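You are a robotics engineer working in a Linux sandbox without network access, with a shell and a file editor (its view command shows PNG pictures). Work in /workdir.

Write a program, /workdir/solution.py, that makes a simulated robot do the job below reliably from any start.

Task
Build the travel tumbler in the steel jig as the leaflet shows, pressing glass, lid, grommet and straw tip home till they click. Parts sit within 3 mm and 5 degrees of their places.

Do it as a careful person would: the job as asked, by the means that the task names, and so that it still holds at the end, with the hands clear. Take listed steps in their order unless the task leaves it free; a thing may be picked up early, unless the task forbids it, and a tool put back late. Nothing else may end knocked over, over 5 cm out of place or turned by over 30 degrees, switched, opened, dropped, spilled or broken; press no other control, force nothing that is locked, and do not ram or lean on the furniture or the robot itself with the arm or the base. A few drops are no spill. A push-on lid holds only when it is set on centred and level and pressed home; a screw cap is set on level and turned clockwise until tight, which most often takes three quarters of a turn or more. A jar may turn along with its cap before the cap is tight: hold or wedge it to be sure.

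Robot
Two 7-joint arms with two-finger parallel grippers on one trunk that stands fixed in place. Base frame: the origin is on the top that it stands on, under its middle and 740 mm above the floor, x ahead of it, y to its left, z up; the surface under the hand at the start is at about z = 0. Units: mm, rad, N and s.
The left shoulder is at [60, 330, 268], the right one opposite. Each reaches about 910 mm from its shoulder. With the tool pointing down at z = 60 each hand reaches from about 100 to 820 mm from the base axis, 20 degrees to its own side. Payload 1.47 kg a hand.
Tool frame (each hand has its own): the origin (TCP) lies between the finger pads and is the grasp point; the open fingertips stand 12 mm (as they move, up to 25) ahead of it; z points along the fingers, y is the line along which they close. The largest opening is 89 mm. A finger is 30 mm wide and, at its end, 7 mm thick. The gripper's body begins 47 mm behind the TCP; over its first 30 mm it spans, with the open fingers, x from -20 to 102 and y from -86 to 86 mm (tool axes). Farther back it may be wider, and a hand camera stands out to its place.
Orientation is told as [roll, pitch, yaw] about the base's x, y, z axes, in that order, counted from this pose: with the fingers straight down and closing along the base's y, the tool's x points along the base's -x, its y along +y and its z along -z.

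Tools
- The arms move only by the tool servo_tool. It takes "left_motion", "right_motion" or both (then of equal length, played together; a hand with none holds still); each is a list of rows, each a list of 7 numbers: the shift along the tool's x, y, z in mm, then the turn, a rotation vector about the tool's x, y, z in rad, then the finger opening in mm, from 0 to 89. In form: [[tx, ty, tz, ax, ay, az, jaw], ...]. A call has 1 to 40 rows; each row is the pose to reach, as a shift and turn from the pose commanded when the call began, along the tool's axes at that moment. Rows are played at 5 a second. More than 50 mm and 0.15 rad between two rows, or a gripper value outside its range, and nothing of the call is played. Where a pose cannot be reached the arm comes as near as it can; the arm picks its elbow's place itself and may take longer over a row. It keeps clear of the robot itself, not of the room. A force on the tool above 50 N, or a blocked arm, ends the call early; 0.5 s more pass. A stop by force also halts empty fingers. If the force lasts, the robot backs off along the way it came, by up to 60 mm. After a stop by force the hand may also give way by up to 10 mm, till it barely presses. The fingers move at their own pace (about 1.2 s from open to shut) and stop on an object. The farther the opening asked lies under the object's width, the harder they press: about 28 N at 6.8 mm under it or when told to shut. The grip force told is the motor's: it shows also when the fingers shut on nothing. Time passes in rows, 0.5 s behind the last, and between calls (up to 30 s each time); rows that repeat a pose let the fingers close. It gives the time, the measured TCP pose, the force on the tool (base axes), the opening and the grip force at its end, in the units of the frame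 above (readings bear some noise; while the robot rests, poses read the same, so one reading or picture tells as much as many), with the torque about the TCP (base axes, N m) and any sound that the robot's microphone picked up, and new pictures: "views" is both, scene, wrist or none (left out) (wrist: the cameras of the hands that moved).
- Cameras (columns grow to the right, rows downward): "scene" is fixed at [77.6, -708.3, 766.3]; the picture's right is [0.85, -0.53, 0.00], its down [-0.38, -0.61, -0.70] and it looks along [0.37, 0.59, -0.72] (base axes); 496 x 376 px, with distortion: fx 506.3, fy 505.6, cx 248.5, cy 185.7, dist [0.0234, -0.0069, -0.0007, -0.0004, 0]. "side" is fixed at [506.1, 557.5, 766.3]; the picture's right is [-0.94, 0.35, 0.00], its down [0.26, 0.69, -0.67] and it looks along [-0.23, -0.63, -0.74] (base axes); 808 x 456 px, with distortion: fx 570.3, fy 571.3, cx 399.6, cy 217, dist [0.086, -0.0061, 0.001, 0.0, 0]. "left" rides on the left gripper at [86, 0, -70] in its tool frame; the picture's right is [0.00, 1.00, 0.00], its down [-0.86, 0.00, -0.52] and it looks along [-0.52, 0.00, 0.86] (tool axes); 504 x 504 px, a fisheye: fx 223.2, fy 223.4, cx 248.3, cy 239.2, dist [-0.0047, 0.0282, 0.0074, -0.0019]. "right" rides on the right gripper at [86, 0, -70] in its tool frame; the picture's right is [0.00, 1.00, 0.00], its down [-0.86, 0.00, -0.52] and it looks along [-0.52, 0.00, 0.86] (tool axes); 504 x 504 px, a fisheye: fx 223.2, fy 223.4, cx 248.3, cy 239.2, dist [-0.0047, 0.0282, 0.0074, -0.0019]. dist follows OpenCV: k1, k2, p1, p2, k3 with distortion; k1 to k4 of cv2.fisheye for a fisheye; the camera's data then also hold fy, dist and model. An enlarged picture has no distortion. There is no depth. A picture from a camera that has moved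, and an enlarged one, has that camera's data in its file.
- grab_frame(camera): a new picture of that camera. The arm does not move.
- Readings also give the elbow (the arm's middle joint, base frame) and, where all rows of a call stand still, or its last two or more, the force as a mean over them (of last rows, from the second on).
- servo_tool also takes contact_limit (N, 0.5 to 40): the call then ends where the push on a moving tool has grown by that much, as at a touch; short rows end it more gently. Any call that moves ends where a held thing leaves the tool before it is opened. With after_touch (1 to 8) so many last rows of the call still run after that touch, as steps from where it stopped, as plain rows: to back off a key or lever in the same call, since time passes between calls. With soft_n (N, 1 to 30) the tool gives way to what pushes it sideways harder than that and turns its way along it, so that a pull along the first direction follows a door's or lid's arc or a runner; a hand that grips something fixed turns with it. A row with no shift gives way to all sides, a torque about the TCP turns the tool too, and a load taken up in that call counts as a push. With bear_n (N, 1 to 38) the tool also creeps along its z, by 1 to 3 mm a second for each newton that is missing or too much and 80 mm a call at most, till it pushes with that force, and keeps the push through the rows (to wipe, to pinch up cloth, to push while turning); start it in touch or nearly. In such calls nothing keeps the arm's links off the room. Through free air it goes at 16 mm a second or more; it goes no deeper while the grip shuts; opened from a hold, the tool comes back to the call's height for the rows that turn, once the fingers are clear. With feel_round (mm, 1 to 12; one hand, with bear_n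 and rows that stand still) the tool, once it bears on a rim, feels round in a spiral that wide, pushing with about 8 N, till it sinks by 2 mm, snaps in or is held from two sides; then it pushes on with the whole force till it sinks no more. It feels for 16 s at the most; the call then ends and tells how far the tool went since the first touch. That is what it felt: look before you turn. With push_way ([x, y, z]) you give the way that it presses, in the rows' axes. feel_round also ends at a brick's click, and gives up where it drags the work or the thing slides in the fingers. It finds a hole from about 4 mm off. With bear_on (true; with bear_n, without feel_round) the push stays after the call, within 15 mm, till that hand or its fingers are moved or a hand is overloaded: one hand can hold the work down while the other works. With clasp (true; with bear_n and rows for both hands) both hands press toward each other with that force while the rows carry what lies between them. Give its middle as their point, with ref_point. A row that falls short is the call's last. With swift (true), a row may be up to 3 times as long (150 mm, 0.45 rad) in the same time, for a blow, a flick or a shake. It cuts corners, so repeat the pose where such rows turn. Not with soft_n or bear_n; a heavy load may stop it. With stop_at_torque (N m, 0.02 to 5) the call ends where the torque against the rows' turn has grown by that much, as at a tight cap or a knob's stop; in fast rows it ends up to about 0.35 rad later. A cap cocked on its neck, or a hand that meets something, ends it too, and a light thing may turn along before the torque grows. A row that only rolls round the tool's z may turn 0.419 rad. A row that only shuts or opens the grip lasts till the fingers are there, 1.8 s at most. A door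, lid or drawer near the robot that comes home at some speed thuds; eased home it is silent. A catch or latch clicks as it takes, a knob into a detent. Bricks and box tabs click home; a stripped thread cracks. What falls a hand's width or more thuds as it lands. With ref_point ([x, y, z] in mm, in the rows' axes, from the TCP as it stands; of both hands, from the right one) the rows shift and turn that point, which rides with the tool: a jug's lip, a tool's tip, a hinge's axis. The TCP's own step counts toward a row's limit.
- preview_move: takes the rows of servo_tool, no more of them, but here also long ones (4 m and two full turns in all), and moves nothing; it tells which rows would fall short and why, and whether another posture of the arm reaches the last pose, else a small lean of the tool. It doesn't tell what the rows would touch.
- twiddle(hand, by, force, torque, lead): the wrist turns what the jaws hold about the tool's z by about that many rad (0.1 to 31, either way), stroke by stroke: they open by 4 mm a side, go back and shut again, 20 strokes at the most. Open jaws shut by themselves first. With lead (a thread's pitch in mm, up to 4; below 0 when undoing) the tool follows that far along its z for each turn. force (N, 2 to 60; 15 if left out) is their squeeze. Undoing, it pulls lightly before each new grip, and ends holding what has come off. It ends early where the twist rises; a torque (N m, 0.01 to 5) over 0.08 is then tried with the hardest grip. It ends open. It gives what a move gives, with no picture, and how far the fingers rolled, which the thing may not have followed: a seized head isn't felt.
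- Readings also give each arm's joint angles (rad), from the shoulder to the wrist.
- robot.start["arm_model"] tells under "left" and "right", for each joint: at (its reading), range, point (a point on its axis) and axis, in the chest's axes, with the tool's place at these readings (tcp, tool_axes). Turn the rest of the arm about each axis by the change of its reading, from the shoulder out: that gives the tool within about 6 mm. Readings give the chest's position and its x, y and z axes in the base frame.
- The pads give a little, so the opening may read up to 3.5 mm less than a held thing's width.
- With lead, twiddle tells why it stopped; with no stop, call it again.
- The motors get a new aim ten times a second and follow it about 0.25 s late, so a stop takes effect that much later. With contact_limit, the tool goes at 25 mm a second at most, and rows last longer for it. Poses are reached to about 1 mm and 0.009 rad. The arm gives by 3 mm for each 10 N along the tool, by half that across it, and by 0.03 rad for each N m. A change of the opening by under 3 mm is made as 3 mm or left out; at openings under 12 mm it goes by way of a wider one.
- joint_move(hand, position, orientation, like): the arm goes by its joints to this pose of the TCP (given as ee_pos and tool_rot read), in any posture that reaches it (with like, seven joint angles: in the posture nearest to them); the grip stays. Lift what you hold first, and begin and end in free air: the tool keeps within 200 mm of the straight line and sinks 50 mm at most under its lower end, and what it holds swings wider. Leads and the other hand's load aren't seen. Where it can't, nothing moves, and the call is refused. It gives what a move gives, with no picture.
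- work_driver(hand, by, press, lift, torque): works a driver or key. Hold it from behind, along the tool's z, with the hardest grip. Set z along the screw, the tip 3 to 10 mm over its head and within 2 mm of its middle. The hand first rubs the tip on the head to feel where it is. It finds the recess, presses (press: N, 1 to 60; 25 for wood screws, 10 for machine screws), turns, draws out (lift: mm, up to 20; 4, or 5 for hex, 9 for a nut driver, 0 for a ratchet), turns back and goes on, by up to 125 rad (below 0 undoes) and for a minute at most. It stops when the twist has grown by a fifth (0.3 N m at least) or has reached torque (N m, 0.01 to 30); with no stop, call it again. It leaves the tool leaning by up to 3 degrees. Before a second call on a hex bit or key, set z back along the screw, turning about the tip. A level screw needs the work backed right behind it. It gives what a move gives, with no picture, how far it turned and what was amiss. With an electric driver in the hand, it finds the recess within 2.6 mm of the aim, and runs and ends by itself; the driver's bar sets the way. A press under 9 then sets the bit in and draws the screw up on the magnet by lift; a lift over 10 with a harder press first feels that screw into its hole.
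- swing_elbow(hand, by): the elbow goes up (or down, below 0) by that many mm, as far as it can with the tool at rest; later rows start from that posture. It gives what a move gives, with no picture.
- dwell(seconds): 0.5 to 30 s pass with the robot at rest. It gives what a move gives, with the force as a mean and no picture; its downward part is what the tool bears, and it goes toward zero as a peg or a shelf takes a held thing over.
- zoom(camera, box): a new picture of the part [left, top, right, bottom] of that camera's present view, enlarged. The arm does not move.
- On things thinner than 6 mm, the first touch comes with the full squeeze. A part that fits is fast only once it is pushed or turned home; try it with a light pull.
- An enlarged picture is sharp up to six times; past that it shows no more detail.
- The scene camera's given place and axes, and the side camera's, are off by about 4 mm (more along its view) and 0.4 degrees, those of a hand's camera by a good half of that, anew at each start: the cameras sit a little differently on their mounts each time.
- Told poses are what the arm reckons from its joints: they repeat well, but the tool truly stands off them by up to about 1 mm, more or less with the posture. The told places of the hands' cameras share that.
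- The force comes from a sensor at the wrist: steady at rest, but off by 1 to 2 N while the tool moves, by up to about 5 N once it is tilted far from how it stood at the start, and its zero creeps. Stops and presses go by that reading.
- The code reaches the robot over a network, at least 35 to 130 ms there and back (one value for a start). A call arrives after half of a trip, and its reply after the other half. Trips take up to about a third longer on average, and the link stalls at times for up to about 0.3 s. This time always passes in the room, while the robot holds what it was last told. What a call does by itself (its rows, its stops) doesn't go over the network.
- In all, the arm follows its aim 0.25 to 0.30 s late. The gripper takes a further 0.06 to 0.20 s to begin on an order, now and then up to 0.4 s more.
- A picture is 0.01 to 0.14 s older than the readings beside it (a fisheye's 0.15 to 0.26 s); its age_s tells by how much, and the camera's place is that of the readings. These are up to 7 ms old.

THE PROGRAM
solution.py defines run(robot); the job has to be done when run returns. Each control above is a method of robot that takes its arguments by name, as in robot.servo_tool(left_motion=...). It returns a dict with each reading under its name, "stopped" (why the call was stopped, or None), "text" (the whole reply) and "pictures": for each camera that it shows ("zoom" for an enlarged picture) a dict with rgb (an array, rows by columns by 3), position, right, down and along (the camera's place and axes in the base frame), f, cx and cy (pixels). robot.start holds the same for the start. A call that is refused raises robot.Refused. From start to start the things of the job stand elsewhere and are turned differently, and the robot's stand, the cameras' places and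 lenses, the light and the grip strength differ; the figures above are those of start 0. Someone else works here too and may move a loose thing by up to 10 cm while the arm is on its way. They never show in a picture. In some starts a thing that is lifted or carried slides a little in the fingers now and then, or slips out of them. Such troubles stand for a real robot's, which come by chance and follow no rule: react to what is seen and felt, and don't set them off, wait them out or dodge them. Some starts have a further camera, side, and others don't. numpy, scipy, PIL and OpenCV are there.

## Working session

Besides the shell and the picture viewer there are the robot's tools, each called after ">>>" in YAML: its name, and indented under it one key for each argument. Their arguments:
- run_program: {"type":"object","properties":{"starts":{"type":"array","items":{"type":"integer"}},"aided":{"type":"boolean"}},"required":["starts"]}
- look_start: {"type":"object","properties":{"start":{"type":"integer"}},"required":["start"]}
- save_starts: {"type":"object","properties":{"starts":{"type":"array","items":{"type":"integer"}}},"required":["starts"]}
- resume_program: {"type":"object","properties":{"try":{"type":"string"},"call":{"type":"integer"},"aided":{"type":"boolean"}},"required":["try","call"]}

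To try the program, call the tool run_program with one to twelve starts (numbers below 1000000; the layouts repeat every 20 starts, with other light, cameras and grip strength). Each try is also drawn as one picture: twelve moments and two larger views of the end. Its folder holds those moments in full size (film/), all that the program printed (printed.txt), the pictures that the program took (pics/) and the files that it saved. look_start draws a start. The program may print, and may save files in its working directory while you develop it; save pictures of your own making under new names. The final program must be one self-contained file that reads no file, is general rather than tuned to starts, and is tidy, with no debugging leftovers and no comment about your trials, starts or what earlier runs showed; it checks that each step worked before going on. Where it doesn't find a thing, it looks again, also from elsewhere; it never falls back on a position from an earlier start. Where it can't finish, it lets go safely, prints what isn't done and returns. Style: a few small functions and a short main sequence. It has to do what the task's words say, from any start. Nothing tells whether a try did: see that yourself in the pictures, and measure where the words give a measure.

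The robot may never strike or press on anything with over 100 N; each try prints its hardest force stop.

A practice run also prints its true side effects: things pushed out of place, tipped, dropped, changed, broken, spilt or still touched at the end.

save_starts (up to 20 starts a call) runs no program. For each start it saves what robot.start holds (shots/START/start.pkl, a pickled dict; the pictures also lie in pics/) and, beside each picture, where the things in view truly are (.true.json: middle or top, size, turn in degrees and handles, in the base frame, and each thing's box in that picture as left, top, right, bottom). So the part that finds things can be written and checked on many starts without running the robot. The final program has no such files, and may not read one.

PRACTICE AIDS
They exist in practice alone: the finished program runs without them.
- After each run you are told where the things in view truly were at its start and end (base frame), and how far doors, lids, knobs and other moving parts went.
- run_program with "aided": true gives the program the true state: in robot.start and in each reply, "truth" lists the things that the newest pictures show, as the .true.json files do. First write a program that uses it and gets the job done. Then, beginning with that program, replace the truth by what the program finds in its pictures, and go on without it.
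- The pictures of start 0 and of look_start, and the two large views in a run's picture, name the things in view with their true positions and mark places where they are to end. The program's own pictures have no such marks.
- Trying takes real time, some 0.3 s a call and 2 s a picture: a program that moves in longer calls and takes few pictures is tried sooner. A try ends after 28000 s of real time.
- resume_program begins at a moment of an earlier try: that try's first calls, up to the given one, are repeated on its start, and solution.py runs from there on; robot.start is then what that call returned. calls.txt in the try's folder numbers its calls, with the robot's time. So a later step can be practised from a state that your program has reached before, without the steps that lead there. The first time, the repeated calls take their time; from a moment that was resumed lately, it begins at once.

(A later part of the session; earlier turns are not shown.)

```bash
cd /workdir && wc -l dev/vision.py dev/finder.py dev/motion.py dev/job.py && cat dev/build.sh && ls runs | tail -5 && cat dev/job.py
```

```text
  318 dev/vision.py
  176 dev/finder.py
  191 dev/motion.py
  577 dev/job.py
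 1262 total
cd /workdir; cat dev/vision.py dev/finder.py dev/motion.py dev/job.py > solution.py
[ "$1" = final ] || cat dev/tail.py >> solution.py
python -c "import solution"; rm -rf __pycache__
030_start64
030_start65
030_start66
030_start67
030_start68


def hand_spheres(gap):
    """The hand and wrist as spheres (x, y, z, radius) in the tool frame."""
    fingers = [(x, side * (gap / 2 + out), z, r) for side in (-1, 1) for x, out, z, r in (
        (-10, 4, fingertips(gap) - 5, 5), (10, 4, fingertips(gap) - 5, 5), (0, 8, -12, 16), (0, 44 - gap / 4, -50, 21))]
    return np.array(fingers + [(0, 0, -72, 26), (82, 0, -72, 26), (45, 0, -95, 26)]
                    + [(0, 0, -z, 48) for z in range(120, 320, 40)])


def outside(*distances):
    """The distance to a solid from the distances to its faces; below zero inside it."""
    return np.linalg.norm(np.maximum(distances, 0), axis=0) + np.minimum(np.max(distances, 0), 0)


def apart(a, b):
    return np.linalg.norm((a - b)[..., :2], axis=-1)


class Cell:
    """The two hands, and where each thing on the bench was last seen."""

    def __init__(self, robot):
        self.link = Link(robot)
        self.hands = Hand(self.link, "left", 1), Hand(self.link, "right", -1)
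        self.things = {}
        self.leaflet = None
        self.trays = {}
        self.built = []

    def tumbler(self):
        return [self.things[part] for part in (JIG, *self.built)]

    def others(self, part):
        return [body for body in self.things.values() if body.part is not part]

    def mouth(self, part):
        """Where a part's foot first meets the tumbler."""
        return np.r_[self.things[HOSTS[part]].top[:2], max(body.top[2] for body in self.tumbler())]

    def is_on(self, part):
        body = self.things.get(part)
        return body is not None and apart(body.middle, self.things[JIG].foot) < 8 and body.tilt < 0.25

    def clicked(self, part):
        return self.link.clicks >= sum(step.click for step in STEPS[:STEPS.index(part) + 1])

    def clearance(self, pose, gap, held=None, ignore=()):
        """The least distance from the hand, and what it holds or may have let slide, to the things on the bench."""
        spheres = hand_spheres(gap)
        if held:
            hull = np.vstack([held.hull(), held.hull() - (held.part.grip_depth - 5) * held.axes[:, 2]])
            spheres = np.vstack([spheres, np.pad(hull, ((0, 0), (0, 1)))])
        points = pose.place + spheres[:, :3] @ pose.axes.T
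        hulls = [body.hull() for part, body in self.things.items() if part not in ignore]
        gaps = []
        for hull in [MAST] + hulls:
            middle = (hull.max(0) + hull.min(0)) / 2
            gaps.append(outside(apart(points, middle) - apart(hull, middle).max(), points[:, 2] - hull[:, 2].max()))
        if self.leaflet is not None:
            right, left = self.leaflet
            along, offsets = unit(left - right), points - (left + right) / 2
            ahead = offsets @ (np.cross(UP, along) * np.cos(LEAFLET_LEAN) + UP * np.sin(LEAFLET_LEAN)) + 8
            gaps.append(outside(ahead, np.abs(offsets @ along) - LEAFLET_WIDTH / 2, points[:, 2] - LEAFLET_HEIGHT))
        return (np.min(gaps, 0) - spheres[:, 3]).min()

    def awkwardness(self, hand, pose, gap, ignore=()):
        """How bad a pose is: near to things, near to the arm's own base or to the wrist's stop, or leaning."""
        room = self.clearance(pose, gap, ignore=ignore)
        wrist = apart(pose.place - 247 * pose.axes[:, 2], hand.shoulder)
        twist = abs(hand.unwound(pose) - bearing(pose.place - hand.shoulder) - np.pi)
        return (2 * max(22 - room, 0) + 1.5 * max(208 - wrist, 0) + 200 * max(twist - 2.45, 0)
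                + 6 * abs(wrapped(pose.yaw - hand.easy_yaw)) + 120 * np.linalg.norm(pose.axes[:2, 2])
                + BARRED * (room < 0 or twist > 2.9 or wrist > 700))

    def travel(self, hand, goal):
        """Goes up, across and down to a pose, no higher than it takes to keep clear."""
        start, ignore = hand.aim, (hand.held.part,) if hand.held else ()
        for z in np.arange(max(start.place[2], min(goal.place[2], 280)), 600, 12):
            over = goal.at_height(max(z, goal.place[2]))
            way = hand.way(start.at_height(z), over, np.linspace(0, 1, 25))
            if z > 420 or min(self.clearance(pose, hand.jaw, hand.held, ignore) for pose in way) > 18:
                break
        if z > start.place[2] + 2:
            hand.go(start.at_height(z), 25)
        hand.go(over)
        if z > goal.place[2] + 0.3 and hand.feel(goal, 5, 6):
            hand.nudge(20 * UP)
            raise Trouble("the hand met something on its way down")


def lookout(hand, x, y):
    """A pose high above a place, or as near to it as the arm reaches."""
    z, reach = (420, 530) if hand.held else (330, 590)
    way = np.array([max(x, 180), y, 0]) - hand.shoulder * [1, 1, 0]
    place = hand.shoulder + unit(way) * np.clip(np.linalg.norm(way), 230, reach)
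    return Pose(place, pointing_down(hand.easy_yaw)).at_height(z)


def park(cell, hand):
    cell.travel(hand, lookout(hand, 350, 480 * hand.side))


def survey(cell):
    """Finds the leaflet, the jig and the trays from high above."""
    views = [View(hand.first_picture, hand.fix, hand.white) for hand in cell.hands]
    plan = Plan(np.array([400.0, 0, 0]), 260, 600, 2.0)
    for hand in cell.hands:
        hand.go(hand.aim.at_height(max(330, hand.aim.place[2])))
    for x, y in (350, 250), (300, 220), (400, 300):
        for hand in sorted(cell.hands, key=lambda hand: -hand.side * hand.aim.place[1]):
            hand.go(lookout(hand, x, y * hand.side))
        views += [hand.wide_view() for hand in cell.hands]
        place, score = plan.likeliest(views, JIG)
        if score > FOUND:
            cell.things[JIG] = standing(JIG, *place)
            cell.leaflet = find_leaflet(plan, views)
            cell.trays = dict(zip(cell.hands, find_trays(plan, views)))
            return
    raise Trouble("the jig is not to be seen")


def search(cell, hand, middle, parts, least=FOUND):
    """Looks for upright parts round a place, from two sides; gives those that it found."""
    plan, views, found = Plan(middle, 140, 140, 1.0), [], {}
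    for ahead, outward in (0, 66), (80, -44):
        cell.travel(hand, lookout(hand, np.clip(middle[0] - 40, 290, 380) + ahead, middle[1] + hand.side * outward))
        views.append(hand.close_view(plan.middle + 135 * circle(12), plan.middle + 110 * circle(12) + 150 * UP))
    for part in parts:
        place, score = plan.likeliest(views, part, () if part is JIG else cell.others(part))
        if score > least:
            heading = loop_heading(views, place) if part.loop else 0.0
            found[part] = standing(part, *place[:2], 0 if part is JIG else TRAY_FLOOR, heading)
    return found


def follow_jig(cell, hand):
    """Looks for the jig anew; tells whether it has been moved, with all that is in it."""
    before = cell.things[JIG].foot
    for aside in 0, 70, -70:
        for jig in search(cell, hand, before + aside * RIGHT, [JIG]).values():
            if apart(jig.foot, before) < 5:
                return False
            for part in [part for part in cell.things if cell.is_on(part)]:
                cell.things[part] = cell.things[part].shifted((jig.foot - before) * [1, 1, 0])
            return True
    raise Trouble("the jig is not to be seen")


def examine(cell, hand, upright):
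    """Looks at a part's likely place from three sides; gives its pose, whichever way it lies, or None."""
    away, views = bearing(upright.foot - cell.things[JIG].foot + 10 * hand.side * -RIGHT), []
    for angle in -1.3, 0, 1.3:
        camera = upright.foot + 140 * turn((away + angle) * UP)[:, 0]
        cell.travel(hand, lookout(hand, camera[0], camera[1] + 86 * hand.side))
        views.append(hand.close_view(upright.hull(50 - upright.part.radius / 2)))
    seen = fit_any_way(views, upright, [body for body in cell.others(upright.part) if body.part is not JIG])
    return seen if seen.match > FOUND else None


def locate(cell, hand, part, near, closely):
    """Looks for a part near a place, then on and round its tray and the jig; failing that, it is on the tumbler."""
    cell.things.pop(part, None)
    tray, jig = cell.trays[hand], cell.things[JIG].foot
    for middle in (near, tray, jig, (tray + jig) / 2, *(tray + 120 * circle(4))):
        for upright in search(cell, hand, middle, [part], FAINT if closely else FOUND).values():
            if body := examine(cell, hand, upright) if closely else upright:
                cell.things[part] = body
                return
    on_top = standing(part, *cell.mouth(part), bearing(RIGHT))
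    cell.things[part] = examine(cell, hand, on_top) or on_top
    cell.travel(hand, tips_at(on_top.top + 30 * UP, hand.easy_yaw, hand.jaw))


def jig_sights(cell, hand):
    """Where the hand's camera sees the jig from all round, as far as it shows."""
    for yaw, aside, z in (0, 60, 220), (-1.2, -20, 100), (1.2, 0, 200), (1.2, 20, 130), (0, 0, 90):
        jig, axes = cell.things[JIG], pointing_down(hand.easy_yaw + yaw * hand.side)
        cell.travel(hand, Pose(jig.foot + aside * axes[:, 1] + z * UP, axes))
        view = hand.close_view(jig.hull(10))
        seen = fit(view, jig, jig.top, [4, 4, 3, 0.003, 0.003, 0])
        if seen.match > SURE:
            yield *view.told, (seen.top - view.eye) @ view.axes


def calibrate(cell, hand):
    """Finds how the hand's camera truly sits, from pictures of the jig."""
    def misfit(state):
        errors = [(state[6:] - place - axes @ state[:3]) @ axes @ turn(state[3:6]) - seen for place, axes, seen in sights]
        return np.r_[np.ravel(errors) / 0.35, state[:3] / 2, state[3:6] / 0.004, (state[8] - JIG.height) / 0.3]

    for _ in range(4):
        sights = list(jig_sights(cell, hand))
        best = least_squares(misfit, np.r_[hand.fix, cell.things[JIG].top], loss="soft_l1", f_scale=2)
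        if len(sights) > 3 and np.abs(best.fun).max() < 6:
            hand.fix = best.x[:6]
            cell.things[JIG] = standing(JIG, *best.x[6:8], 0)
            return
        follow_jig(cell, hand)
    raise Trouble("the jig does not show clearly")


def levelling(axis, onto=UP):
    """The least turn that lays an axis onto another."""
    normal = np.cross(unit(axis), onto)
    return turn(unit(normal) * np.arctan2(np.linalg.norm(normal), unit(axis) @ onto))


def carrying(held, axes, foot):
    """The pose, near to axes, in which the held part stands upright at foot, its loop to the right."""
    axes = levelling(axes @ held.axes[:, 2]) @ axes
    if held.part.loop:
        axes = turn((bearing(RIGHT) - bearing(axes @ held.axes[:, 0])) * UP) @ axes
    return Pose(foot - axes @ held.foot, axes)


def grasp_pose(body, yaw, lean, side):
    """Where the hand takes a part: across its middle, or by the wall on one side; yaw and lean count from the part."""
    part = body.part
    axes = levelling(UP, body.axes[:, 2]) @ pointing_down(yaw, lean)
    tips = body.at(part.height - part.grip_depth) + side * part.pinch * axes[:, 1]
    if lean > 0.3:
        beyond = min(part.radius - 1.5, 12)
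        tips += (15 * np.sin(lean) + beyond * np.cos(lean)) * body.axes[:, 2] + beyond * axes[:, 2]
    return Pose(tips - fingertips(part.grip_width) * axes[:, 2], axes)


def choose_grasp(cell, hand, body, shun):
    """The least awkward yaw, lean and side to take a part by, away from the yaws to shun."""
    part, gap = body.part, body.part.grip_width + 22

    def cost(choice):
        pose = grasp_pose(body, *choice)
        spheres = hand_spheres(gap)
        total = cell.awkwardness(hand, pose, gap, (part,))
        total += BARRED * ((pose.place[2] + spheres[:, :3] @ pose.axes[2] - spheres[:, 3]).min() < -5)
        total += sum(40 * (abs(wrapped(2 * (choice[0] - yaw))) < 1) for yaw in shun)
        if part.loop:
            over_glass = carrying(pose.to_tool(body), pose.axes, cell.mouth(part))
            total += cell.awkwardness(hand, over_glass, part.grip_width, (part, JIG, *cell.built))
            total += 2 * BARRED * (choice[2] * pose.axes[:, 1] @ body.axes[:, 0] > 0.3)
        return total

    choices = list(product(YAWS, (0, -0.1, 0.1, -0.2, 0.2), (-1, 1) if part.pinch else (0,)))
    if body.tilt > 0.5 and not part.pinch:
        choices = [(bearing(-body.axes[:, 2]), min(body.tilt, 1.7) - less, 0) for less in (0, 0.15, 0.3)]
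    best = min(choices, key=cost)
    return best if body.stands or cost(best) < BARRED else None


def measure(cell, hand, doubt, *guesses):
    """A part's place, from an enlarged picture."""
    body = guesses[0]
    hiders = [Fingers(hand.pose, hand.gap), *(other for other in cell.others(body.part) if apart(other.foot, body.foot) < 220)]
    if body.part is STRAW and body.foot[2] < 10:
        hiders.append(standing(HOLDER, *body.foot))
    view = hand.close_view(*(guess.hull(6 + 1.5 * doubt[0]) for guess in guesses))
    return max((fit(view, guess, guess.top, doubt, hiders=hiders) for guess in guesses), key=lambda seen: seen.match)


def pick(cell, hand, part, shun):
    """Takes a part from where it stands or lies, and lifts it."""
    hand.set_jaw(part.grip_width + 22)
    choice = choose_grasp(cell, hand, cell.things[part], shun)
    if choice is None:
        raise Trouble(f"the {part.name} lies so that it cannot be taken")
    for _ in range(3):
        body = cell.things[part]
        cell.travel(hand, grasp_pose(body, *choice).shifted((part.grip_depth + 22) * UP))
        upright = [standing(part, *body.foot[:2], floor, bearing(body.axes[:, 0])) for floor in (TRAY_FLOOR, 0)]
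        lean = 0.003 if body.stands and part is not STRAW else 0.03
        seen = measure(cell, hand, [4, 4, 0.5, lean, lean, 0.08], *(upright if body.stands else [body]))
        if seen.match < SURE:
            raise Trouble(f"the {part.name} is not where it was")
        cell.things[part] = seen
        if apart(seen.top, body.top) < 6:
            break
    pose = grasp_pose(seen, *choice)
    hand.go(pose.shifted(-(part.grip_depth + 12) * pose.axes[:, 2]))
    if hand.feel(pose, 3, 4) and np.linalg.norm(hand.pose.place - pose.place) > part.grip_depth / 6:
        shun.append(choice[0])
        raise Trouble(f"the fingers met something beside the {part.name}")
    hand.set_jaw(part.grip_width - 8.5)
    if hand.empty or hand.gap > part.grip_width + 2.5:
        raise Trouble(f"the fingers missed the {part.name}")
    held = hand.pose.to_tool(seen)
    hand.held = held.shifted([0, -choice[2] * part.pinch - held.at(part.height - part.grip_depth)[1], 0])
    hand.taken_at = hand.pose
    hand.go(hand.aim.shifted(30 * (seen.axes[:, 2] if seen.stands else UP)), 6)


def sight(cell, hand, host):
    """Measures the held part and what it goes onto, in one picture; tells how far either had moved."""
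    pose, part, target = hand.pose, hand.held.part, cell.things[host]
    squash = np.diag([1, np.clip(hand.gap / part.grip_width, 0.712, 1) if part.soft else 1, 1])
    held = pose.to_base(hand.held.moved(squash, 0))
    slid = [held.shifted(-slide * held.axes[:, 2]) for slide in np.arange(0, part.grip_depth - 2, 6)]
    rim = [target.at(host.height - down) + (host.radius + 8) * circle(12) for down in (-4, 15)]
    view, fingers = hand.close_view(held.hull(7), slid[-1].hull(3), *rim), Fingers(pose, hand.gap)
    pivot = held.at(part.height - part.grip_depth / 2)
    doubt = [2.5, 0.6, 3, 0.05 if part.pinch else 0.012, 0.06, 0.04 * bool(part.loop)]
    frame = pointing_down(pose.yaw)
    seen = max((fit(view, guess, pivot, doubt, frame, [fingers]) for guess in slid), key=lambda seen: seen.match)
    hiders = [fingers, seen, *(body for body in cell.tumbler() if body.part is not host)]
    lean = 0.015 if host is STRAW else 0.002
    found = fit(view, target, target.top, [2.5, 2.5, 0.5, lean, lean, 0], hiders=hiders)
    if min(seen.match, found.match) < SURE:
        return np.inf
    eased, before = pose.to_tool(seen).moved(np.linalg.inv(squash), 0), hand.held
    hand.held = Body(part, eased.foot, Rotation.from_matrix(eased.axes).as_matrix())
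    cell.things[host] = found
    return max(np.abs(hand.held.hull() - before.hull()).max(), np.linalg.norm(found.top - target.top))


def line_up(cell, hand):
    """Holds the part beside and above its place until a picture agrees with what the hand believes."""
    part = hand.held.part

    def cost(yaw):
        axes = turn((yaw - hand.aim.yaw) * UP) @ hand.aim.axes
        seated = carrying(hand.held, axes, cell.things[JIG].foot + part.seat * UP)
        return cell.awkwardness(hand, seated, part.grip_width + 14, (part, JIG, *cell.built))

    axes = turn((min(YAWS, key=cost) - hand.aim.yaw) * UP) @ hand.aim.axes
    for aside in 0, 0, 12, -12:
        pose = carrying(hand.held, axes, cell.mouth(part) + (14 + max(part.grip_depth, 10)) * UP)
        peek = [54, 44 + aside / 3, 0] if part is STRAW else [-0.9 * part.radius, aside, 0]
        cell.travel(hand, pose.shifted(pointing_down(pose.yaw) @ peek))
        if sight(cell, hand, HOSTS[part]) < 3.5:
            return
    raise Trouble(f"the {part.name} and its place do not show clearly")


def bear_down(hand, goal, zero, force, done=lambda: False):
    """Pushes straight down toward a pose in small steps, giving way sideways, up to a force or until done."""
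    for _ in range(200):
        felt = hand.force - zero
        if done() or felt[2] > force - 0.7 or hand.pose.place[2] < goal.place[2]:
            return
        aside = np.clip(0.3 * felt + 0.5 * (goal.place - hand.pose.place), -1.2, 1.2)
        if hand.nudge(np.r_[aside[:2], -np.clip((force - felt[2]) / 2, 0.8, 1.8)]):
            return


def ease_off(hand, line):
    hand.play([line.at_height(hand.pose.place[2] + 0.3)] * 2)


def lower(cell, hand, miss, zero):
    """Lowers the held part by touch, till it is seated or the fingers are about to land; tells whether it went in."""
    part, mouth = hand.held.part, cell.mouth(hand.held.part)
    entry = carrying(hand.held, hand.aim.axes, mouth + miss)
    depth = mouth[2] - part.seat
    if part.grip_width / 2 < HOSTS[part].top[1]:
        lowest = entry.place[2] + fingertips(hand.gap) * entry.axes[2, 2] - 15 * abs(entry.axes[2, 0])
        depth = min(depth, lowest - mouth[2])
    hand.go(entry.at_height(hand.aim.place[2]))
    if not any(hand.feel(entry.shifted(above * UP), 5, 2.5) for above in (10, 4)):
        hand.feel(entry.shifted(-(depth + 3) * UP), 2.2, 2.5)
    bear_down(hand, entry.shifted((1.5 - depth) * UP), zero, 3 if part.soft or part.pinch else 7)
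    return entry.place[2] - hand.pose.place[2] > part.least_depth or part.click and cell.clicked(part)


def insert(cell, hand):
    """Puts the held part into its place and lets go of it."""
    part = hand.held.part
    for miss in (0, 0, *(1.3 * circle(4))):
        line_up(cell, hand)
        zero, axes = hand.force, hand.aim.axes
        if lower(cell, hand, miss, zero):
            break
        hand.go(hand.aim.shifted(14 * UP))
    else:
        raise Trouble(f"the {part.name} does not go in")
    home = carrying(hand.held, axes, np.r_[cell.things[LID if part is TIP else HOSTS[part]].top[:2], part.seat - 5])
    if part.click and not part.soft:
        bear_down(hand, home, zero, 0.85 * float(hand.reading("grip_force")), lambda: cell.clicked(part))
    ease_off(hand, home)
    let_go(cell, hand, cell.mouth(part)[2])


def let_go(cell, hand, floor=0.0):
    """Opens the fingers, and lifts them clear of the part and of a height."""
    body, hand.held = hand.pose.to_base(hand.held), None
    cell.things[body.part] = body
    hand.set_jaw(body.part.grip_width + 16)
    hand.go(hand.aim.at_height(max(body.top[2], floor) + 50), 12)


def put_back(cell, hand):
    """Sets the held part down by touch where it was taken from."""
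    held, origin, axes = hand.held, cell.things[hand.held.part], hand.taken_at.axes
    axes = levelling(axes @ held.axes[:, 2], origin.axes[:, 2]) @ axes
    pose = Pose(origin.foot - axes @ held.foot, axes)
    cell.travel(hand, pose.shifted((held.part.grip_depth + HOLDER.height + 10) * UP))
    hand.feel(pose.shifted(-8 * UP), 3, 2.5)
    let_go(cell, hand)


def tips_at(spot, yaw, gap, lean=0.0):
    axes = pointing_down(yaw, lean)
    return Pose(spot - fingertips(gap) * axes[:, 2], axes)


def press(hand, spot, yaw, gap, end, force, done=lambda: False):
    """Brings the fingertips down from above a spot, to a height at most, and presses; tells whether they met anything."""
    line = tips_at(spot, yaw, gap)
    hand.set_jaw(gap)
    hand.go(line.shifted(16 * UP))
    hand.go(line.shifted(8 * UP))
    zero = hand.force
    met = hand.feel(line.at_height(end + fingertips(gap)), 2.2, 2.5)
    bear_down(hand, line.at_height(end + fingertips(gap) + 0.5), zero, force, done)
    ease_off(hand, line)
    hand.set_jaw(gap and gap + 6)
    hand.go(line.shifted(26 * UP), 12)
    return met


def push_home(cell, hand, part, again):
    """Presses a part into its place with the fingertips; a ring or band first flush with the glass, then down along it."""
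    body, mouth, end = cell.things[part], cell.mouth(part), part.seat + part.height - 3
    spot = np.r_[mouth[:2], max(body.top[2], mouth[2])]
    if part.click:
        return press(hand, spot, hand.aim.yaw, part.push_gap, end, 40, lambda: cell.clicked(part))
    if HOSTS[part] is not GLASS or body.top[2] > mouth[2] - 1:
        return press(hand, spot, hand.aim.yaw, part.push_gap, end, 6)
    return press(hand, spot + (5.5 + 0.8 * (-1) ** again * (again > 1)) * RIGHT, np.pi, 62, end, 4)


def inspect(cell, hand, part):
    """Looks how a part that has been put on sits."""
    last = cell.things[part]
    home = standing(part, *cell.mouth(part)[:2], part.seat, bearing(last.axes[:, 0]))
    doubt = [1, 1, 4, 0.06, 0.06, 0.12] if part.loop else [0.7, 0.7, 2.5, 0.02, 0.02, 0]
    seen = measure(cell, hand, doubt, home, last)
    if seen.match > SURE:
        cell.things[part] = seen
    return seen


def settle(cell, hand, part):
    """Presses a part until it is heard and seen to sit in its place."""
    for again in range(6):
        seen = inspect(cell, hand, part)
        seated = seen.match > SURE and abs(seen.foot[2] - part.seat) < (4.5 if part.click else 2.2) and seen.tilt < 0.07
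        if seated and (cell.clicked(part) or not part.click):
            return
        if not push_home(cell, hand, part, again) and seen.match < SURE:
            break
    raise Trouble(f"the {part.name} does not sit in its place")


def aim_loop(cell, hand):
    """Turns the carry ring on the glass until its loop points to the right, by closing the fingers round the loop."""
    def round_loop(back):
        pose = tips_at(cell.things[RING].at(3) + (LOOP_OFFSET + 5) * RIGHT, np.pi / 2, 26, -0.25)
        return pose.shifted(-back * pose.axes[:, 2])

    hand.set_jaw(64)
    for _ in range(5):
        above = Pose(round_loop(135).place, pointing_down(np.pi / 2))
        cell.travel(hand, above)
        hand.go(round_loop(55), 12)
        seen = inspect(cell, hand, RING)
        aimed = seen.axes[:, 0] @ RIGHT > np.cos(0.045)
        if seen.match > SURE and not aimed and not hand.feel(round_loop(0), 3, 3):
            hand.set_jaw(26.2)
            hand.set_jaw(64)
        hand.go(above, 12)
        if seen.match < SURE:
            follow_jig(cell, hand)
        elif aimed:
            return
    raise Trouble("the loop of the carry ring does not point to the right")


def plumb(cell, hand):
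    """Stands the straw upright, as it is free to lean in the grommet, by closing the fingers on it both ways."""
    def round_straw(yaw):
        return grasp_pose(standing(STRAW, *cell.things[LID].top[:2], STRAW.seat), yaw, 0, 0)

    grips = 0
    hand.set_jaw(STRAW.grip_width + 22)
    for _ in range(7):
        yaw = min(hand.aim.yaw + np.array([-0.5, 0.5]) * np.pi,
                  key=lambda yaw: cell.awkwardness(hand, round_straw(yaw), hand.jaw, (STRAW, GROMMET, LID)))
        cell.travel(hand, round_straw(yaw).shifted(60 * UP))
        lid, straw = (measure(cell, hand, [2, 2, 0.4, lean, lean, 0], standing(part, *cell.things[part].top[:2], part.seat))
                      for part, lean in ((LID, 0.003), (STRAW, 0.02)))
        if min(lid.match, straw.match) < SURE:
            follow_jig(cell, hand)
            continue
        cell.things.update({LID: lid, STRAW: straw})
        if grips > 1 and apart(straw.top, lid.top) < 2:
            return
        if not hand.feel(round_straw(yaw), 3, 3):
            hand.set_jaw(STRAW.grip_width - 2)
            hand.set_jaw(STRAW.grip_width + 22)
            grips += 1
    raise Trouble("the straw does not stand upright")


def recover(cell, hand, part, closely):
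    """After a mishap: makes sure of where the jig and the part now are."""
    near = hand.aim.place if part in cell.things else cell.trays[hand]
    if hand.held and (follow_jig(cell, hand) or part is STRAW):
        return
    if hand.held:
        put_back(cell, hand)
        return
    hand.set_jaw(part.grip_width + 22)
    if apart(near, cell.things[JIG].foot) < 100:
        follow_jig(cell, hand)
    locate(cell, hand, part, near, closely)


def install(cell, hand, part):
    """Brings one part into its place and makes sure of it, with new tries after mishaps."""
    shun = []
    for attempt in range(8):
        try:
            if attempt or part not in cell.things:
                recover(cell, hand, part, attempt > 1)
            if not hand.held and not cell.is_on(part):
                pick(cell, hand, part, shun)
            if hand.held:
                insert(cell, hand)
            settle(cell, hand, part)
            if part is STRAW:
                plumb(cell, hand)
            cell.built.append(part)
            return
        except Trouble as trouble:
            print("Trying again:", trouble)
    raise Trouble(f"the {part.name} could not be put in its place")


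def withdraw(cell, robot):
    """Sets down what the hands still hold and takes them away."""
    for hand in cell.hands:
        with suppress(Trouble, robot.Refused):
            if hand.held:
                put_back(cell, hand)
        with suppress(Trouble, robot.Refused):
            park(cell, hand)


def prepare(cell):
    """Finds all things, and how the hands' cameras sit."""
    survey(cell)
    for hand in cell.hands:
        cell.things.update(search(cell, hand, cell.trays[hand], SHARES[hand.name]))
        park(cell, hand)
    for hand in cell.hands:
        calibrate(cell, hand)
        park(cell, hand)


def run(robot):
    cell = Cell(robot)
    left, right = cell.hands
    try:
        prepare(cell)
        for part in SHARES["left"]:
            install(cell, left, part)
        aim_loop(cell, left)
        park(cell, left)
        for part in SHARES["right"]:
            install(cell, right, part)
        park(cell, right)
        aim_loop(cell, left)
        print("The tumbler is built.")
    except (Trouble, robot.Refused) as trouble:
        undone = [part.name for part in STEPS if part not in cell.built] or ["the last check"]
        print(f"Stopped: {trouble}. Not done: {', '.join(undone)}.")
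    withdraw(cell, robot)
```

```bash
cd /workdir && cat dev/motion.py
```

```text
class Trouble(Exception):
    """A step did not work."""


def wrapped(angle):
    return (angle + np.pi) % (2 * np.pi) - np.pi


def bearing(v):
    return np.arctan2(v[1], v[0])


def rotation_vector(rotation):
    return Rotation.from_matrix(rotation).as_rotvec()


def pointing_down(yaw, lean=0.0):
    return turn(yaw * UP) @ turn([0, lean, 0]) @ np.diag([-1.0, 1.0, -1.0])


def fingertips(gap):
    """How far the fingertips stand ahead of the grasp point."""
    return np.interp(gap, [0, 8, 25, 48, 58, 70, 89], [24.5, 25.2, 25.2, 23.3, 21.6, 18.6, 12.4])


@dataclass(frozen=True)
class Pose:
    place: np.ndarray
    axes: np.ndarray

    @property
    def yaw(self):
        return bearing(self.axes[:, 1]) - np.pi / 2

    def shifted(self, shift):
        return Pose(self.place + shift, self.axes)

    def at_height(self, z):
        return self.shifted((z - self.place[2]) * UP)

    def to_base(self, body):
        return body.moved(self.axes, self.place)

    def to_tool(self, body):
        return body.moved(self.axes.T, -self.axes.T @ self.place)


@dataclass(frozen=True)
class Fingers:
    """The two fingers, as things that hide edges from the hand's camera."""
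    pose: Pose
    gap: float

    def contains(self, points):
        x, y, z = np.moveaxis((points - self.pose.place) @ self.pose.axes, -1, 0)
        outside, back = np.abs(y) - self.gap / 2, fingertips(self.gap) - z
        return (np.abs(x) < 16.5) & (back > -1.5) & (outside > -1.2) & (outside < 9 + 0.35 * back)


class Link:
    """The robot, its newest readings, and how many joints were heard to click and not to come apart again."""

    def __init__(self, robot):
        self.robot, self.readings = robot, robot.start
        self.clicks = 0

    def listen(self, reply):
        heard = " ".join(line for line in reply["text"].splitlines() if line.startswith("heard"))
        self.clicks += heard.count("snap") - heard.count("pop")
        return reply

    def servo(self, **order):
        self.readings = self.listen(self.robot.servo_tool(**order))
        return self.readings["stopped"]


class Hand:
    """One arm with its gripper and camera."""

    def __init__(self, link, name, side):
        self.link, self.name, self.side = link, name, side
        self.shoulder = np.array([60.0, 330.0 * side, 268.0])
        self.easy_yaw = side * np.pi / 2
        self.aim, self.jaw = self.pose, 89.0
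        self.held, self.taken_at = None, None
        self.fix = np.zeros(6)
        self.first_picture, self.first_pose = link.readings["pictures"][name], self.pose
        housing = np.median(self.first_picture["rgb"][420:470, 170:330], axis=(0, 1))
        self.white = housing / housing.mean()

    def reading(self, what):
        return np.array(self.link.readings[f"{self.name}_{what}"], float)

    @property
    def pose(self):
        turned = Rotation.from_euler("xyz", self.reading("tool_rot")).as_matrix()
        return Pose(self.reading("ee_pos"), turned @ pointing_down(0))

    @property
    def force(self):
        return self.reading("ft_force")

    @property
    def gap(self):
        return float(self.reading("finger_gap"))

    @property
    def empty(self):
        return self.gap < self.jaw + 0.8

    def play(self, poses, **options):
        """Plays poses as rows; tells why they were stopped, if they were."""
        back = self.aim.axes.T
        rows = [[*back @ (p.place - self.aim.place), *rotation_vector(back @ p.axes), self.jaw] for p in poses]
        stopped = self.link.servo(**{f"{self.name}_motion": np.array(rows).tolist()}, **options)
        pose, self.aim = self.pose, poses[-1]
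        if stopped or np.abs(self.force).max() < 3:
            unloaded = pose.place - self.force * [0.15, 0.15, 0.3] * bool(stopped)
            trust = 1 if stopped or np.linalg.norm(unloaded - self.aim.place) > 1.5 else 0.5
            astray = np.linalg.norm(rotation_vector(self.aim.axes.T @ pose.axes)) > 0.016
            self.aim = Pose(self.aim.place + trust * (unloaded - self.aim.place), pose.axes if astray else self.aim.axes)
        if self.held and (self.empty or "left the" in (stopped or "")):
            lost, self.held = self.held, None
            raise Trouble(f"the {lost.part.name} slipped out of the fingers")
        return stopped

    def unwound(self, pose, twist=np.pi):
        """A pose's yaw, in the turn that is nearest to twist from the arm's own direction."""
        usual = bearing(pose.place - self.shoulder) + twist
        return usual + wrapped(pose.yaw - usual)

    def way(self, start, goal, shares):
        """Poses between two, turning the way round that the wrist's range allows."""
        yaws = self.unwound(start, np.pi + self.side * self.reading("joint angles")[6]), self.unwound(goal)
        tilts = [rotation_vector(pointing_down(p.yaw).T @ p.axes) for p in (start, goal)]
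        return [Pose(start.place + s * (goal.place - start.place),
                     pointing_down(yaws[0] + s * (yaws[1] - yaws[0])) @ turn(tilts[0] + s * (tilts[1] - tilts[0])))
                for s in shares]

    def move(self, goal, step=35.0, **options):
        """Goes straight to a pose; tells whether a touch stopped it."""
        coarse = self.way(self.aim, goal, np.linspace(0, 1, 9))
        swing = sum(np.linalg.norm(rotation_vector(a.axes.T @ b.axes)) for a, b in zip(coarse, coarse[1:]))
        n = int(max(np.linalg.norm(goal.place - self.aim.place) / step, swing / 0.13)) + 1
        poses = self.way(self.aim, goal, np.arange(1, n + 1) / n) + [goal]
        calls = np.array_split(poses, max(int(swing / 2.8), len(poses) // 40) + 1)
        for rows in calls:
            stopped = self.play(list(rows), **options)
            if stopped:
                return self.move(goal, step, **options) if "left the" in stopped else True
        return False

    def go(self, goal, step=35.0):
        if self.move(goal, step) or np.linalg.norm(self.pose.place - goal.place) > 8:
            raise Trouble(f"the {self.name} arm did not get where it was sent")

    def feel(self, goal, step=3.0, limit=3.0):
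        return self.move(goal, step, contact_limit=limit)

    def nudge(self, shift):
        return self.play([self.aim.shifted(shift)] * 2)

    def set_jaw(self, opening):
        self.jaw = float(np.clip(opening, 0, 89))
        self.play([self.aim] * 3)

    def camera(self):
        """The hand camera's data for the pose that the hand now has."""
        rotation = self.pose.axes @ self.first_pose.axes.T
        data = dict(self.first_picture)
        data.update({key: rotation @ data[key] for key in ("right", "down", "along")})
        data["position"] = self.pose.place + rotation @ (data["position"] - self.first_pose.place)
        return data

    def wide_view(self):
        reply = self.link.listen(self.link.robot.grab_frame(camera=self.name))
        return View(reply["pictures"][self.name], self.fix, self.white)

    def close_view(self, *points):
        """An enlarged picture that takes in the points."""
        wide = View(self.camera(), self.fix)
        uv = wide.pixels(np.vstack(points))
        low, high = uv.min(0), uv.max(0)
        size = np.array(wide.rgb.shape[1::-1])
        half = np.clip((high - low).max() / 2, size[0] / 12, size[0] / 3)
        middle = np.clip((low + high) / 2, half, size - half)
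        box = np.r_[middle - half, middle + half].astype(int).tolist()
        reply = self.link.listen(self.link.robot.zoom(camera=self.name, box=box))
        return View(reply["pictures"]["zoom"], self.fix, self.white)
```

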